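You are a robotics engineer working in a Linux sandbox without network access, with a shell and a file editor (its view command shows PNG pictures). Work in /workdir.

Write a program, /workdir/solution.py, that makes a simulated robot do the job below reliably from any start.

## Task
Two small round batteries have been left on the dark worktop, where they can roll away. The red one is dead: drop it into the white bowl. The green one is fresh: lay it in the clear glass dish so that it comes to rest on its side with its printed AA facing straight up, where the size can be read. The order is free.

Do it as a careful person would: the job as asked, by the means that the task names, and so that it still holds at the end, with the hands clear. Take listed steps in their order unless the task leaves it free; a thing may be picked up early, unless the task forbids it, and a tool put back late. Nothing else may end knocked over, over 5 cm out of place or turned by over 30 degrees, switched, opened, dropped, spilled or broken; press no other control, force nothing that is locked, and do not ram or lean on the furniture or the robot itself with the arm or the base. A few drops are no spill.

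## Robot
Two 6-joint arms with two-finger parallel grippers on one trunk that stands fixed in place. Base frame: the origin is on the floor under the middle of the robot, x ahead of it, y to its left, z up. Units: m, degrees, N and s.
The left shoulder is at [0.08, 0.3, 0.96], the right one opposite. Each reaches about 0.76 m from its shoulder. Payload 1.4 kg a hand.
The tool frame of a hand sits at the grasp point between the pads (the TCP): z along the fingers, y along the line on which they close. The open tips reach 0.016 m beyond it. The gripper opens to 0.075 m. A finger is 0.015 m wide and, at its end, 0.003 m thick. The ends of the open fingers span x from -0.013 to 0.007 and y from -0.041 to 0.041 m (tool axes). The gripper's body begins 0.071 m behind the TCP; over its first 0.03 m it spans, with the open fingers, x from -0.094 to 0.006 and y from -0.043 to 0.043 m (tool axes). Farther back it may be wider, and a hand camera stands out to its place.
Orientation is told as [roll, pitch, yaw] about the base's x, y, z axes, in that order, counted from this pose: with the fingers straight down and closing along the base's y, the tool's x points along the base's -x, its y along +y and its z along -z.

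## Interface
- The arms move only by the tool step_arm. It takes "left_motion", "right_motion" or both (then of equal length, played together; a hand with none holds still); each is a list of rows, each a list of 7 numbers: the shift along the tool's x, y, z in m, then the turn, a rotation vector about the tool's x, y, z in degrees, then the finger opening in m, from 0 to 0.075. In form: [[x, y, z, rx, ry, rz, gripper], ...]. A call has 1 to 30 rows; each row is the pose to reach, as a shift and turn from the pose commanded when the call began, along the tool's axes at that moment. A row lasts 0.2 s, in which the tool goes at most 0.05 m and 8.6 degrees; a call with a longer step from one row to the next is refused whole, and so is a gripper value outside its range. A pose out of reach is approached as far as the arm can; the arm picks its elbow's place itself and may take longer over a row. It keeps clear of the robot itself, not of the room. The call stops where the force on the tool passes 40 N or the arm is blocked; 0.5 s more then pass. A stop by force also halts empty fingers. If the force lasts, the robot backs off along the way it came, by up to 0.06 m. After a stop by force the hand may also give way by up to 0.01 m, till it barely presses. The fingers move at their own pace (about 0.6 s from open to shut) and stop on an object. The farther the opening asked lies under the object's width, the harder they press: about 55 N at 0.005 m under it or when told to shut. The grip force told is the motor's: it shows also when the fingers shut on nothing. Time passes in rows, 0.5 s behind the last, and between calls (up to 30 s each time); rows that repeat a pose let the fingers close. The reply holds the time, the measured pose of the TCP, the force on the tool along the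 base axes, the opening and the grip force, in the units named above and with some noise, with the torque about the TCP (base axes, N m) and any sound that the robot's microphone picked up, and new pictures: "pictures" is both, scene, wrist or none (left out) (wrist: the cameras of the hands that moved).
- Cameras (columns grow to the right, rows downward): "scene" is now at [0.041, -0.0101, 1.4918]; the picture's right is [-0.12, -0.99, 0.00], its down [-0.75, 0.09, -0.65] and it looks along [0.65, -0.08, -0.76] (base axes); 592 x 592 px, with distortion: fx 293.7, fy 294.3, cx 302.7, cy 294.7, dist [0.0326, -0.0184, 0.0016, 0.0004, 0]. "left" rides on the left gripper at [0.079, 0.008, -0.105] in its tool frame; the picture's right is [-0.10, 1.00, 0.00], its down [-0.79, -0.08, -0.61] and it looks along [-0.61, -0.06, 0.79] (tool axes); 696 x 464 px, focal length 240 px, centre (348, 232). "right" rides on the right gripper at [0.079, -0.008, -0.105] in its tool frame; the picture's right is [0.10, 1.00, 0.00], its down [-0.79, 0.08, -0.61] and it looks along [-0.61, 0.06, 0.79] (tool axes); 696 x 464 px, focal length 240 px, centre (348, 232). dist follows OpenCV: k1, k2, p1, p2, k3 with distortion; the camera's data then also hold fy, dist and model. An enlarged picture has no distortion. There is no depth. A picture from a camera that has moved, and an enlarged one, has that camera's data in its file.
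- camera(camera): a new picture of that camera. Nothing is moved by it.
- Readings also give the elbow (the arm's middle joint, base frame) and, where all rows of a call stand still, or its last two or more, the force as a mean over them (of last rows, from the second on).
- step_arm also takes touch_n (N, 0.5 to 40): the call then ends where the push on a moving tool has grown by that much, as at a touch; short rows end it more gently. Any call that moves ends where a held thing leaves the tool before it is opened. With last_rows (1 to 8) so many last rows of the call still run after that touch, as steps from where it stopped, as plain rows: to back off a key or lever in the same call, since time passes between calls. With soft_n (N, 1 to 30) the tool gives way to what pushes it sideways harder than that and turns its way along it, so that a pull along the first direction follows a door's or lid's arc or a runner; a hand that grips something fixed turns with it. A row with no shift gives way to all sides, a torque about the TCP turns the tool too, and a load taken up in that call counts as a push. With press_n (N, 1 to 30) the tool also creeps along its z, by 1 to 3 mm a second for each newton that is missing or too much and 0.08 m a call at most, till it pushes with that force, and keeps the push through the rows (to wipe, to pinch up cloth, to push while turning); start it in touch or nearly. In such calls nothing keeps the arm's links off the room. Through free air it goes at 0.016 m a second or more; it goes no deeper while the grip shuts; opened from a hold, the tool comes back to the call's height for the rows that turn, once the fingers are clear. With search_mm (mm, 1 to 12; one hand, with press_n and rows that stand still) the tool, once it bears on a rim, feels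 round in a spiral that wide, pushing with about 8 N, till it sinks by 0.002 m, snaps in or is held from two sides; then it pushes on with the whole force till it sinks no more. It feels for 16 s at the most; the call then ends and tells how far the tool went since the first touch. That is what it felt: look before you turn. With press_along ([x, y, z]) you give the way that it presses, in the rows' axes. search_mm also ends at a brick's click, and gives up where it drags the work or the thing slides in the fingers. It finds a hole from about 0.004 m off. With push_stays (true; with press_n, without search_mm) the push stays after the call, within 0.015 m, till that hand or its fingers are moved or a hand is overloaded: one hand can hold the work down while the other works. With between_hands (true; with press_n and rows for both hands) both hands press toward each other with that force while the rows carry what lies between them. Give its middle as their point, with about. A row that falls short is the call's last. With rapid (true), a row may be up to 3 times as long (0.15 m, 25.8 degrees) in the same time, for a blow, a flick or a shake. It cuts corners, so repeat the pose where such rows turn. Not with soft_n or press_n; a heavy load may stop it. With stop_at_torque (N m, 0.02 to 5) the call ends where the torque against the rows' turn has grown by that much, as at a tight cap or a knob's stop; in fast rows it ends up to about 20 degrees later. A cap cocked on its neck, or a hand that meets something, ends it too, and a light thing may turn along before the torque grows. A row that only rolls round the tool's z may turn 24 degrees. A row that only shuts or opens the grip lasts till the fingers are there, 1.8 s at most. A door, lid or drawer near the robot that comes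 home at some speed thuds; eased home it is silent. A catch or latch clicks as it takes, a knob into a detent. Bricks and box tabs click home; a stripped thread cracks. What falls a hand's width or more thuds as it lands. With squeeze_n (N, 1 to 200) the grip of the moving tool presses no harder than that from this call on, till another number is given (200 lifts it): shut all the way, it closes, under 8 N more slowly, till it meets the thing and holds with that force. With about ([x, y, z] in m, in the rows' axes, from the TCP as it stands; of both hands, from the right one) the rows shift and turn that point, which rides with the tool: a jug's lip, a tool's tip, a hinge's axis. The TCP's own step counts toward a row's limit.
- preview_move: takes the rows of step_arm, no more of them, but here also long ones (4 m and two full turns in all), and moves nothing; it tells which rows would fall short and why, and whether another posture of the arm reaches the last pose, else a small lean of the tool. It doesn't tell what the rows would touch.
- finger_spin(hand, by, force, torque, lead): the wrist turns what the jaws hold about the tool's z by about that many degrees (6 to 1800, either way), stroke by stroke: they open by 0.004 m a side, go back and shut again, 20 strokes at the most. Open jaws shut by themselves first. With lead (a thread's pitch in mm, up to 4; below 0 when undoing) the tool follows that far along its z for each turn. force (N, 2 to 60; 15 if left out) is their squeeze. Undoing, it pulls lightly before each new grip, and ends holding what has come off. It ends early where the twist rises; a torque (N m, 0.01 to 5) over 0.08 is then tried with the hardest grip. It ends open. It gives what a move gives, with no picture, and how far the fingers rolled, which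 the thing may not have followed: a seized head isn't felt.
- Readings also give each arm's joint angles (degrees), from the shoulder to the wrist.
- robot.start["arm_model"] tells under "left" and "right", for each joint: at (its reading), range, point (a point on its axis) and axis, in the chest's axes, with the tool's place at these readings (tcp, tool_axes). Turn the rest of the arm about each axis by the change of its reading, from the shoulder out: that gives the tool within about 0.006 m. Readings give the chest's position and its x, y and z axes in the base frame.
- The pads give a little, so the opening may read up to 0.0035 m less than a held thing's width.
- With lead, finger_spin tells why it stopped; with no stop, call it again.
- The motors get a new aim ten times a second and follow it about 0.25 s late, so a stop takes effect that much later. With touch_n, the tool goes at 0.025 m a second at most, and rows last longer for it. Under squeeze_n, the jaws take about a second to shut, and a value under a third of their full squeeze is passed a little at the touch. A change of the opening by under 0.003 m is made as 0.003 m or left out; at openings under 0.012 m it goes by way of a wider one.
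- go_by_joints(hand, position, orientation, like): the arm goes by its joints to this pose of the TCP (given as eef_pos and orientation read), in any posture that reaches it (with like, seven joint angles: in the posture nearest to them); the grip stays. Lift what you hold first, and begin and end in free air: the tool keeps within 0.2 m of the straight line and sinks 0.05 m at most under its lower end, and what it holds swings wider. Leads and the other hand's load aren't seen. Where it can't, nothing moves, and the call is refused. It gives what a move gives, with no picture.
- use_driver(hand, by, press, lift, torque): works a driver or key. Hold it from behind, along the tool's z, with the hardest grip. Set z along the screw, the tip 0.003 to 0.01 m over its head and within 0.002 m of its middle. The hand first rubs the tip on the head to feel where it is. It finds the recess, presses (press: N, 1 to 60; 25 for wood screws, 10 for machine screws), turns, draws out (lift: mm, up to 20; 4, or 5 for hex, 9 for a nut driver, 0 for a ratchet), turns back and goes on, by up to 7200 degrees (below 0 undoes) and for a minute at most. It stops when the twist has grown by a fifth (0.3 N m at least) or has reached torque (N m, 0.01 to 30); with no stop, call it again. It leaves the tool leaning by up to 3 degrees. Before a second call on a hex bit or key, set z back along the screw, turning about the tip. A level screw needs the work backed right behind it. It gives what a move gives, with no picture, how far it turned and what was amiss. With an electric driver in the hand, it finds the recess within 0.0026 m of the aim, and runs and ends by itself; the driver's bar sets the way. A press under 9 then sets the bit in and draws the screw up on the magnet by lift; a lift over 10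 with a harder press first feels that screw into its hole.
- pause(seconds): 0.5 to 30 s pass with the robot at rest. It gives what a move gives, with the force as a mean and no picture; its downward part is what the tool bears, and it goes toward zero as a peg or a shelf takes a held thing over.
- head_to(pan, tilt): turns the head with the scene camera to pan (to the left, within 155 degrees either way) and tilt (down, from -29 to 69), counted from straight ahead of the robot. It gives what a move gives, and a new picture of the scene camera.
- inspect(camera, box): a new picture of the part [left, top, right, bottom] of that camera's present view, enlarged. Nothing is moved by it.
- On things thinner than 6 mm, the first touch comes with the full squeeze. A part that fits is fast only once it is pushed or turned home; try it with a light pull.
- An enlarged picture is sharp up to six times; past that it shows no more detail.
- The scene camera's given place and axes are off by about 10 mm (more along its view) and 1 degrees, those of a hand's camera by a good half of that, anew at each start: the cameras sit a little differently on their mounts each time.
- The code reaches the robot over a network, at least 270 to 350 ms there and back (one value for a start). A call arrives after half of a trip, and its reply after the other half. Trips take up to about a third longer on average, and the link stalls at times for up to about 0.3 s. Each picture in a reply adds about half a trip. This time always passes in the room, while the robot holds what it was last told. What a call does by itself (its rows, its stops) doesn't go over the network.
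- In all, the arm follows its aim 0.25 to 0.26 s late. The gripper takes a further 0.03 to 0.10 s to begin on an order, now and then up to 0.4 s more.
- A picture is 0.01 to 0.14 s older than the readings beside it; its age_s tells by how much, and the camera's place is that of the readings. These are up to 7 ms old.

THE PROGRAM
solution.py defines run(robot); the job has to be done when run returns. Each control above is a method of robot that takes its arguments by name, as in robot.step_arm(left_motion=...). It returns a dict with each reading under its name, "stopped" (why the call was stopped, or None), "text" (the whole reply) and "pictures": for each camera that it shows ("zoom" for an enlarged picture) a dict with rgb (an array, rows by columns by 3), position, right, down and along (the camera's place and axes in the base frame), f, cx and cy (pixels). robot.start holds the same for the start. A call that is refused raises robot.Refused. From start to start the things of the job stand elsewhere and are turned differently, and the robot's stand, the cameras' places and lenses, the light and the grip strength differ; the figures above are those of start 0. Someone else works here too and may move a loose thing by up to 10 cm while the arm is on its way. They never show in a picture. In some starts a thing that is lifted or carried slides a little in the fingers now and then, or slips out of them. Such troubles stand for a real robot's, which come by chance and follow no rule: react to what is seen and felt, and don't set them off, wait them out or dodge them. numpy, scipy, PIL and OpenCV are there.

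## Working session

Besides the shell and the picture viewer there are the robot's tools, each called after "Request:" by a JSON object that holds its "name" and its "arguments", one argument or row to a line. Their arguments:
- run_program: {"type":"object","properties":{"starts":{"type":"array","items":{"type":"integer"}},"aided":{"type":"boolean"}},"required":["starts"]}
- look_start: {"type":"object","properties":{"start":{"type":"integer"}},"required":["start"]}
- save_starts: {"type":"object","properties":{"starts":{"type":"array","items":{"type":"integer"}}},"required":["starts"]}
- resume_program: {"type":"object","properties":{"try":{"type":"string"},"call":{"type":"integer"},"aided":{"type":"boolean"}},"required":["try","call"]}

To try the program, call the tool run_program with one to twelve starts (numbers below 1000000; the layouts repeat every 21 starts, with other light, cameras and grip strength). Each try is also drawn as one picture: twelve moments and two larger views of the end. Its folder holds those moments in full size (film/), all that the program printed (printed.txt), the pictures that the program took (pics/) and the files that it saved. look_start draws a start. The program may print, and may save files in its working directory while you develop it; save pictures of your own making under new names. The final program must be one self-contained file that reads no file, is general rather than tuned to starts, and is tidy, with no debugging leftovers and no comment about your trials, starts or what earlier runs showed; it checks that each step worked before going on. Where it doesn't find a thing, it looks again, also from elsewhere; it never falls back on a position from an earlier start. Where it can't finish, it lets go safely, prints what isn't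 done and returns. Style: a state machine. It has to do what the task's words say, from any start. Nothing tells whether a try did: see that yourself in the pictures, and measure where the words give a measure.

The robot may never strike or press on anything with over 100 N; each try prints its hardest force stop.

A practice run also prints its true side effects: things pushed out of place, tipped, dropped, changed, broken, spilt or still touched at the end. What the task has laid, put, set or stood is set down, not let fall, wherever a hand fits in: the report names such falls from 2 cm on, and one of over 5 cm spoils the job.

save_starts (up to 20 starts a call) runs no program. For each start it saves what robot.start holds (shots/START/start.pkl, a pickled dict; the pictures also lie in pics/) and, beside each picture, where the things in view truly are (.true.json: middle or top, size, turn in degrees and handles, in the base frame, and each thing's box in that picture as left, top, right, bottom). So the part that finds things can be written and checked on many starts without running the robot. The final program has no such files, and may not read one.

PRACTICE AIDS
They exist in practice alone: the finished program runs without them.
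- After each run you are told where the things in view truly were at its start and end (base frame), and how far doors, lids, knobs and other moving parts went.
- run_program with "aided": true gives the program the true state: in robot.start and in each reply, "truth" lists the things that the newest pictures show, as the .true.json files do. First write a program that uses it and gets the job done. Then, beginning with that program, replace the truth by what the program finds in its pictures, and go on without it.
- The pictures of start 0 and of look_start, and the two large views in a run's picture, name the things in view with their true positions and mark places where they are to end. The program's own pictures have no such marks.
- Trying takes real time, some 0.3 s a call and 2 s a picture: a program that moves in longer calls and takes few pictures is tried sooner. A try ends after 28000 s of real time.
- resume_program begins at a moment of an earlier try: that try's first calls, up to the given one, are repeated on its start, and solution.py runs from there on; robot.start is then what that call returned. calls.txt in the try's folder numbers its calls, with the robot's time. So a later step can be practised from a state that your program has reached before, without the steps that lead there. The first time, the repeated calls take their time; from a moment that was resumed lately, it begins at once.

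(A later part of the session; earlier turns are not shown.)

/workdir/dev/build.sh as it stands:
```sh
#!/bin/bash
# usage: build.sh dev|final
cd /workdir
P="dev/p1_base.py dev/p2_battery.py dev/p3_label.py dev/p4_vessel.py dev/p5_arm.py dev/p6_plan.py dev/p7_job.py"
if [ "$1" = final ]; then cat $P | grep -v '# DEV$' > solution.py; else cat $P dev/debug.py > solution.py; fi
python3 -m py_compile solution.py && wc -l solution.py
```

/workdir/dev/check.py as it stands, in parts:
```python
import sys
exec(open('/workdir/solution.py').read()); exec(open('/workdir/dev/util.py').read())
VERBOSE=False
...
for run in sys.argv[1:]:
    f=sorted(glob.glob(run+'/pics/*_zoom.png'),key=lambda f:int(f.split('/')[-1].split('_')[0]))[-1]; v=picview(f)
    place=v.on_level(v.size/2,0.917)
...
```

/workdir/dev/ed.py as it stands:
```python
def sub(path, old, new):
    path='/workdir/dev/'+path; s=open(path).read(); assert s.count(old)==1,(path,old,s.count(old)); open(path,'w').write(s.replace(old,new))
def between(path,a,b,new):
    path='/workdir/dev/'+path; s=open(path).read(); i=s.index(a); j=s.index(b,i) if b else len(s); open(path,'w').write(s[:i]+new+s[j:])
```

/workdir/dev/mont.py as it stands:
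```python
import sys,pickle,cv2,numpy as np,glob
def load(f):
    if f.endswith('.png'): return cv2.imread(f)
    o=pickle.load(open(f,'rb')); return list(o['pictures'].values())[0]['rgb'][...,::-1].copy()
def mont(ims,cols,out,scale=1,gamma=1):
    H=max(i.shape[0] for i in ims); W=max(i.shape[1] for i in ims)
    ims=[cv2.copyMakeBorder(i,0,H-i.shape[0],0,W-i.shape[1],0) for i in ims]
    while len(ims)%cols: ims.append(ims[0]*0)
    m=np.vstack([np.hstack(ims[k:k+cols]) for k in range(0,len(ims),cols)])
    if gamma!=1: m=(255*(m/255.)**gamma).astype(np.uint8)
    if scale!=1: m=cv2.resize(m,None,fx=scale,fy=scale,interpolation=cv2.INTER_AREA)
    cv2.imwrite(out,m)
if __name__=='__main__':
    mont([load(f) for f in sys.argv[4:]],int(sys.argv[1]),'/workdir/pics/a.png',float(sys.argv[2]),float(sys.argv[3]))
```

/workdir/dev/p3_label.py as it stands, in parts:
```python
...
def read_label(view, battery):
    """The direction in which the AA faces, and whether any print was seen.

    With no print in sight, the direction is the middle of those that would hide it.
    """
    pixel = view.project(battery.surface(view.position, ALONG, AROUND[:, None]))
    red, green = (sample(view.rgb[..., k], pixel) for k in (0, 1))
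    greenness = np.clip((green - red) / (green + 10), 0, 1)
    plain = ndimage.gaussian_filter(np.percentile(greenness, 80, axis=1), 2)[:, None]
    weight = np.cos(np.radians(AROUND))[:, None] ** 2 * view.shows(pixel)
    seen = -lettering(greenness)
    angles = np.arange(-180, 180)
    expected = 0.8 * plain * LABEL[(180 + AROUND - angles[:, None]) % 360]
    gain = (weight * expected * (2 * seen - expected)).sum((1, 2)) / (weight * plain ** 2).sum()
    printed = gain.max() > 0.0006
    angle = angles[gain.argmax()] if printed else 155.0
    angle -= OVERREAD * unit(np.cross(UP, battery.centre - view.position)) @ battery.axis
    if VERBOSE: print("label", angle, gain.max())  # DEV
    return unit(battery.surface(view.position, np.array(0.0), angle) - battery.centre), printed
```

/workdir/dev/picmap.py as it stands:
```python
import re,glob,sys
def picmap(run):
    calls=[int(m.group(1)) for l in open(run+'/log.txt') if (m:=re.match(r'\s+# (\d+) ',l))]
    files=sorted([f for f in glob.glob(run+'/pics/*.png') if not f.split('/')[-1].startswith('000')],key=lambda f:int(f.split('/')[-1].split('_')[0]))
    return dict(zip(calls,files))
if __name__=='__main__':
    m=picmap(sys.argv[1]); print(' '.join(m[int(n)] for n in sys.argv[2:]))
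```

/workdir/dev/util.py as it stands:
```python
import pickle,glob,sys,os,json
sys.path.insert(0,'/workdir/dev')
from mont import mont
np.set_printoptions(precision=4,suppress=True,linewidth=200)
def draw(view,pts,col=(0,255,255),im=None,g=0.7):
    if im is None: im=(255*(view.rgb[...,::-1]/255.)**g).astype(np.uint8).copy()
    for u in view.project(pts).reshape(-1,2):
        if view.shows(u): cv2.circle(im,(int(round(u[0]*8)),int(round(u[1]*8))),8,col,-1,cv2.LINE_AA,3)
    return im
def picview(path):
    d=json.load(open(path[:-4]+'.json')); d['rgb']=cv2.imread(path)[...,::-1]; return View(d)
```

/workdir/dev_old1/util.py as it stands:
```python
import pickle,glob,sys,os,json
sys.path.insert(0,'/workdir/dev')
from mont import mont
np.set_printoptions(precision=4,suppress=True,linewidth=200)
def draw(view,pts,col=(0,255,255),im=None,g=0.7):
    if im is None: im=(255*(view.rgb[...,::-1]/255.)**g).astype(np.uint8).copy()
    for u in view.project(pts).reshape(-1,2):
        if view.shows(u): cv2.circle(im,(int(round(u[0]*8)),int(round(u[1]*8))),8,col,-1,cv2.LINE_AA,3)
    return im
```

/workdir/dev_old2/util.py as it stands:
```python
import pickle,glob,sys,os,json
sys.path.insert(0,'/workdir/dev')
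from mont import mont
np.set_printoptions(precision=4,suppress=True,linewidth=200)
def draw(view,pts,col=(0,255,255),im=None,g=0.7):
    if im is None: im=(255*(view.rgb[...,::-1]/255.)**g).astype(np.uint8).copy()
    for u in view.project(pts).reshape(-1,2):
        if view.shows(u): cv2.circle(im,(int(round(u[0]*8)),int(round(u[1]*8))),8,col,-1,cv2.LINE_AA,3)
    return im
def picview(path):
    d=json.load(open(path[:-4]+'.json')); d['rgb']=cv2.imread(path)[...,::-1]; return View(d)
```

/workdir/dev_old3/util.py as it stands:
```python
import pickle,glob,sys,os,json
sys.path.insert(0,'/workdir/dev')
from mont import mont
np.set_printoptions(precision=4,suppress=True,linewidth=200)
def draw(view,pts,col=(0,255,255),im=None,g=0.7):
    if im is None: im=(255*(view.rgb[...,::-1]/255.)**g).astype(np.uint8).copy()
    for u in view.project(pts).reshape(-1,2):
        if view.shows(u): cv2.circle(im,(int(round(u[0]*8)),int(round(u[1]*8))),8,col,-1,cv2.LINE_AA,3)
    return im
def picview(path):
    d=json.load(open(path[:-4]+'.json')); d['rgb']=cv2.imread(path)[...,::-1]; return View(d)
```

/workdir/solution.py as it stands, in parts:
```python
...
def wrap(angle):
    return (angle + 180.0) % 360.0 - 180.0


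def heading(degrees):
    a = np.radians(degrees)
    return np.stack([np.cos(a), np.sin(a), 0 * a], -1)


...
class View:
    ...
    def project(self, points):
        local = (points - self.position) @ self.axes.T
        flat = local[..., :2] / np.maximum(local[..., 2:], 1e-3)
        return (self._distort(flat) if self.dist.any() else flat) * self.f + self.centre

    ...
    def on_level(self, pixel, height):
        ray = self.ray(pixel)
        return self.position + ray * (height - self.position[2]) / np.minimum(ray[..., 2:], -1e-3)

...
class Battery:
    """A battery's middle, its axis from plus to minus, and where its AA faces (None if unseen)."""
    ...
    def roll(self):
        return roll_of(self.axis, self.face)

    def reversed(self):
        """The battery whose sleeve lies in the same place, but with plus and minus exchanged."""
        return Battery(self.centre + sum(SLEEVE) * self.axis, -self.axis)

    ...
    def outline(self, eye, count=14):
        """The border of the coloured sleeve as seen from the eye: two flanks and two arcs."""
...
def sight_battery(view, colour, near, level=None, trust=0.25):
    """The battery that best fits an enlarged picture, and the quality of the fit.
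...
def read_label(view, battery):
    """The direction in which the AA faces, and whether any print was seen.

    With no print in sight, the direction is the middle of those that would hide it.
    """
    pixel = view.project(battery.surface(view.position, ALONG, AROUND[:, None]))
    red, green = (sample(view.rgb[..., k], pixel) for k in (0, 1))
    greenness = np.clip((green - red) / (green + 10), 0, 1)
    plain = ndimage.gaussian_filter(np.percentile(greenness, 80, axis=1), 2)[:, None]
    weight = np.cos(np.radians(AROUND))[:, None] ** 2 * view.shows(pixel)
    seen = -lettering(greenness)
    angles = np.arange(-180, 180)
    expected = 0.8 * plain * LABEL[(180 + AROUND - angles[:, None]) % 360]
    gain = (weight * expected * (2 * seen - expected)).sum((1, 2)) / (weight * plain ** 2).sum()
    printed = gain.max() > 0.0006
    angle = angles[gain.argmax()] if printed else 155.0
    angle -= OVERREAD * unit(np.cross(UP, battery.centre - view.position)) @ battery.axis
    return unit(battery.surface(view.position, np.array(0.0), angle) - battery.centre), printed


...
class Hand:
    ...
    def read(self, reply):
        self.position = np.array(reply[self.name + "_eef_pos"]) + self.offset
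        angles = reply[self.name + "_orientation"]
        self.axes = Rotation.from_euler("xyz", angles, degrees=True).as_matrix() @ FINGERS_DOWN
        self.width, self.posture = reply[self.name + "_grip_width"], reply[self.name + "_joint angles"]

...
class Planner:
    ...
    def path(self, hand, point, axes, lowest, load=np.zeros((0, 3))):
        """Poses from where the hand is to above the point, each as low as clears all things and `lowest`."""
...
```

View /workdir/pics/a.png

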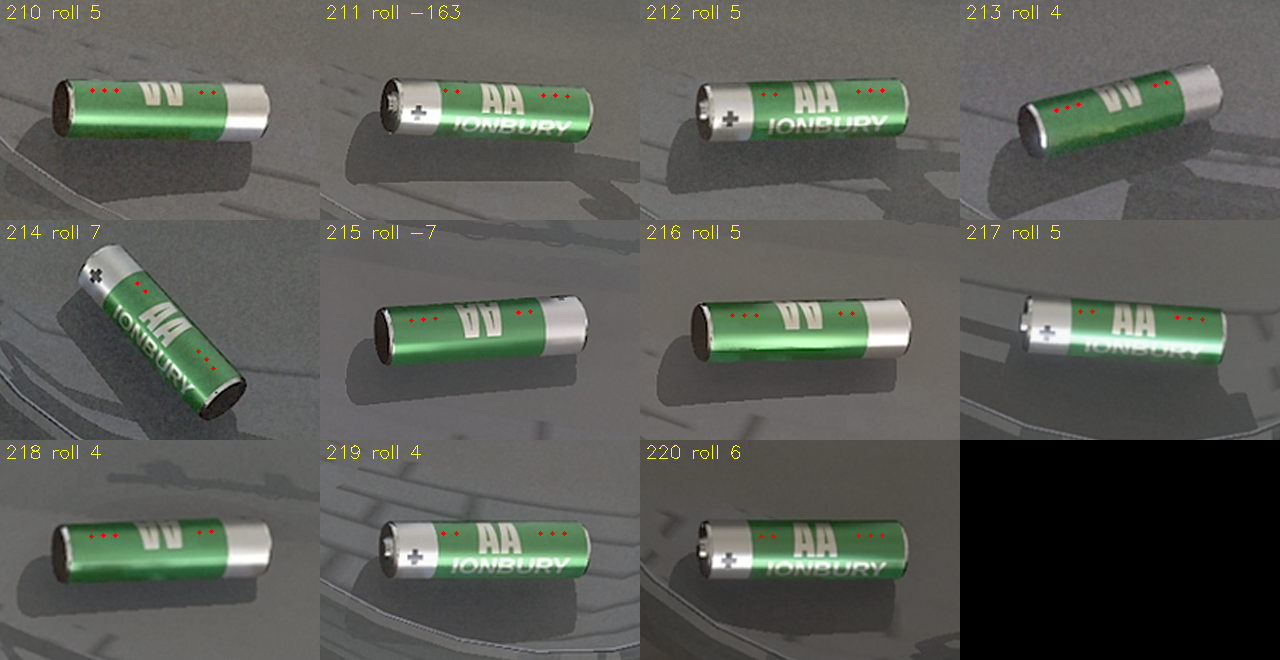

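```bash
cd /workdir; cat > /tmp/z.py <<'E'
import sys
exec(open('/workdir/solution.py').read().replace("    printed = gain.max() > 0.0006","    global G; G=gain.max()\n    printed = gain.max() > 0.0006")); exec(open('/workdir/dev/util.py').read())
ims=[]
for run in sys.argv[1:]:
    f=sorted(glob.glob(run+'/pics/*_zoom.png'),key=lambda f:int(f.split('/')[-1].split('_')[0]))[-1]; v=picview(f)
    place=v.on_level(v.size/2,0.917)
    b,q=sight_battery(v,'green',Battery(place,heading(0.)),0.917,trust=0)
    out=[]
    for d in np.arange(-2,2.1,0.5):
        c=Battery(b.centre+d/1000*b.axis,b.axis); c.face,ok=read_label(v,c); out.append('%.4f(%.0f)'%(G,c.roll()))
    print(run[-3:],'%.2f'%q,*out)
    if run[-3:] in('211','219','217'):
        im=draw(v,b.outline(v.position)); c=v.project(b.centre).astype(int); ims.append(cv2.resize(im[c[1]-50:c[1]+50,c[0]-90:c[0]+90],None,fx=2.4,fy=2.4))
mont(ims,3,'/workdir/pics/a.png')
E
python3 /tmp/z.py runs/018_*
```

```text
210 0.88 0.0000(111) 0.0000(111) 0.0034(9) 0.0123(6) 0.0150(5) 0.0092(6) 0.0000(111) 0.0000(111) 0.0000(111)
211 0.68 0.0000(-163) 0.0000(-163) 0.0000(-163) 0.0000(-163) 0.0000(-163) 0.0107(4) 0.0228(5) 0.0083(5) 0.0000(-163)
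212 0.91 0.0000(-165) 0.0000(-165) 0.0000(-165) 0.0145(5) 0.0331(5) 0.0181(6) 0.0000(-165) 0.0000(-165) 0.0000(-165)
213 0.75 0.0000(119) 0.0002(119) 0.0049(8) 0.0156(4) 0.0190(4) 0.0121(4) 0.0004(119) 0.0000(119) 0.0000(119)
214 0.93 0.0000(-173) 0.0000(-173) 0.0000(-173) 0.0145(7) 0.0326(7) 0.0134(7) 0.0000(-173) 0.0000(-173) 0.0000(-173)
215 0.95 0.0000(121) 0.0000(121) 0.0040(-4) 0.0208(-6) 0.0264(-7) 0.0151(-7) 0.0000(121) 0.0000(121) 0.0000(121)
216 0.91 0.0000(118) 0.0000(118) 0.0030(8) 0.0153(5) 0.0199(5) 0.0125(6) 0.0000(118) 0.0000(118) 0.0000(118)
217 0.73 0.0000(-167) 0.0000(-167) 0.0000(-167) 0.0000(-167) 0.0166(5) 0.0276(6) 0.0132(6) 0.0000(-167) 0.0000(-167)
218 0.96 0.0000(117) 0.0000(117) 0.0037(8) 0.0143(5) 0.0180(4) 0.0120(5) 0.0007(8) 0.0000(117) 0.0000(117)
219 0.68 0.0000(-166) 0.0000(-166) 0.0000(-166) 0.0000(-166) 0.0043(4) 0.0256(4) 0.0178(4) 0.0000(-166) 0.0000(-166)
220 0.77 0.0000(-172) 0.0000(-172) 0.0000(-172) 0.0061(6) 0.0297(6) 0.0260(6) 0.0000(-172) 0.0000(-172) 0.0000(-172)
```

View /workdir/pics/a.png

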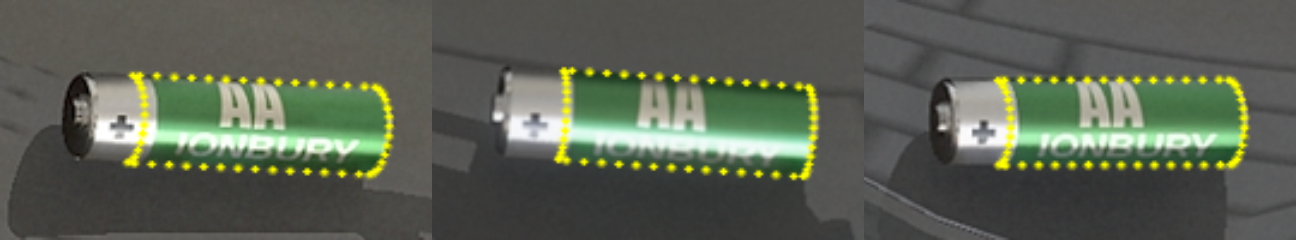

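```bash
cd /workdir; cat > /tmp/e.py <<'E'
import sys; sys.path.insert(0,'/workdir/dev')
from ed import *
sub('p3_label.py','''    gain = (weight * expected * (2 * seen - expected)).sum((1, 2)) / (weight * plain ** 2).sum()
''','''    slid = np.stack([np.roll(seen, slide, 1) for slide in range(-6, 7, 2)], -1)
    match = np.tensordot(weight * expected, slid, 2).max(-1)
    gain = (2 * match - (weight * expected ** 2).sum((1, 2))) / (weight * plain ** 2).sum()
''')
E
python3 /tmp/e.py; dev/build.sh final; cat > /tmp/z2.py <<'E'
import sys,re
def load(p):
    g={}; exec(open(p).read().replace("    printed = gain.max() > 0.0006","    global G; G=gain.max()\n    printed = gain.max() > 0.0006"),g); return g
old=load('/tmp/final_v1.py'); new=load('/workdir/solution.py')
exec(open('/workdir/solution.py').read()); exec(open('/workdir/dev/util.py').read())
from picmap import picmap
from multiprocessing import Pool
def work(run):
    m=picmap(run); L=open(run+'/log.txt').read().splitlines(); out=[]
    for i,l in enumerate(L):
        if 'inspect' in l: n=int(l.split()[1]); cam=l.split()[3]; fit=None
        mm=re.match(r'\s+fit green \[(.*?)\] (\S+) \S+ (\S+) \w+ caps (\S+)',l)
        if mm: fit=mm
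        if l.startswith('      truth') and L[i-1].startswith('=='): tr=l.split('tilt')[1].split()[0]
        if l.startswith('     roll') and fit:
            v=picview(m[n]); b=Battery(np.array(fit.group(1).split(),float)/1000,heading(float(fit.group(2))))
            if float(fit.group(4))<0: b=b.reversed()
            b,q=sight_battery(v,'green',b,b.centre[2] if cam=='scene' else None)
            if q<0.6: continue
            r=[]
            for g in (old,new):
                b.face,ok=g['read_label'](v,b); r+=[round(b.roll(),1),ok,round(float(g['G']),4)]
            out.append((run[-3:],i+1,cam,round(q,2),l.strip(),tr,*r))
    return out
with Pool(4) as p: R=sum(p.map(work,sorted(glob.glob('/workdir/runs/01[47]_*'))),[])
print(len(R),'old legible',sum(r[7] for r in R),'new',sum(r[10] for r in R))
for r in R:
    if r[7]!=r[10] or abs(wrap(r[6]-r[9]))>3: print(*r)
print('largest unread gains',sorted(r[11] for r in R if not r[10])[-8:])
E
nproc; time OMP_NUM_THREADS=1 python3 /tmp/z2.py
```

```text
1328 solution.py
2
495 old legible 405 new 406
118 1101 scene 0.71 roll -178.5 False 39 -176.2 False 0.0 4.8 True 0.0323
largest unread gains [0.0004, 0.0004, 0.0004, 0.0004, 0.0005, 0.0005, 0.0006, 0.0006]
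real	5m26.718s
user	5m39.812s
sys	4m23.042s
```

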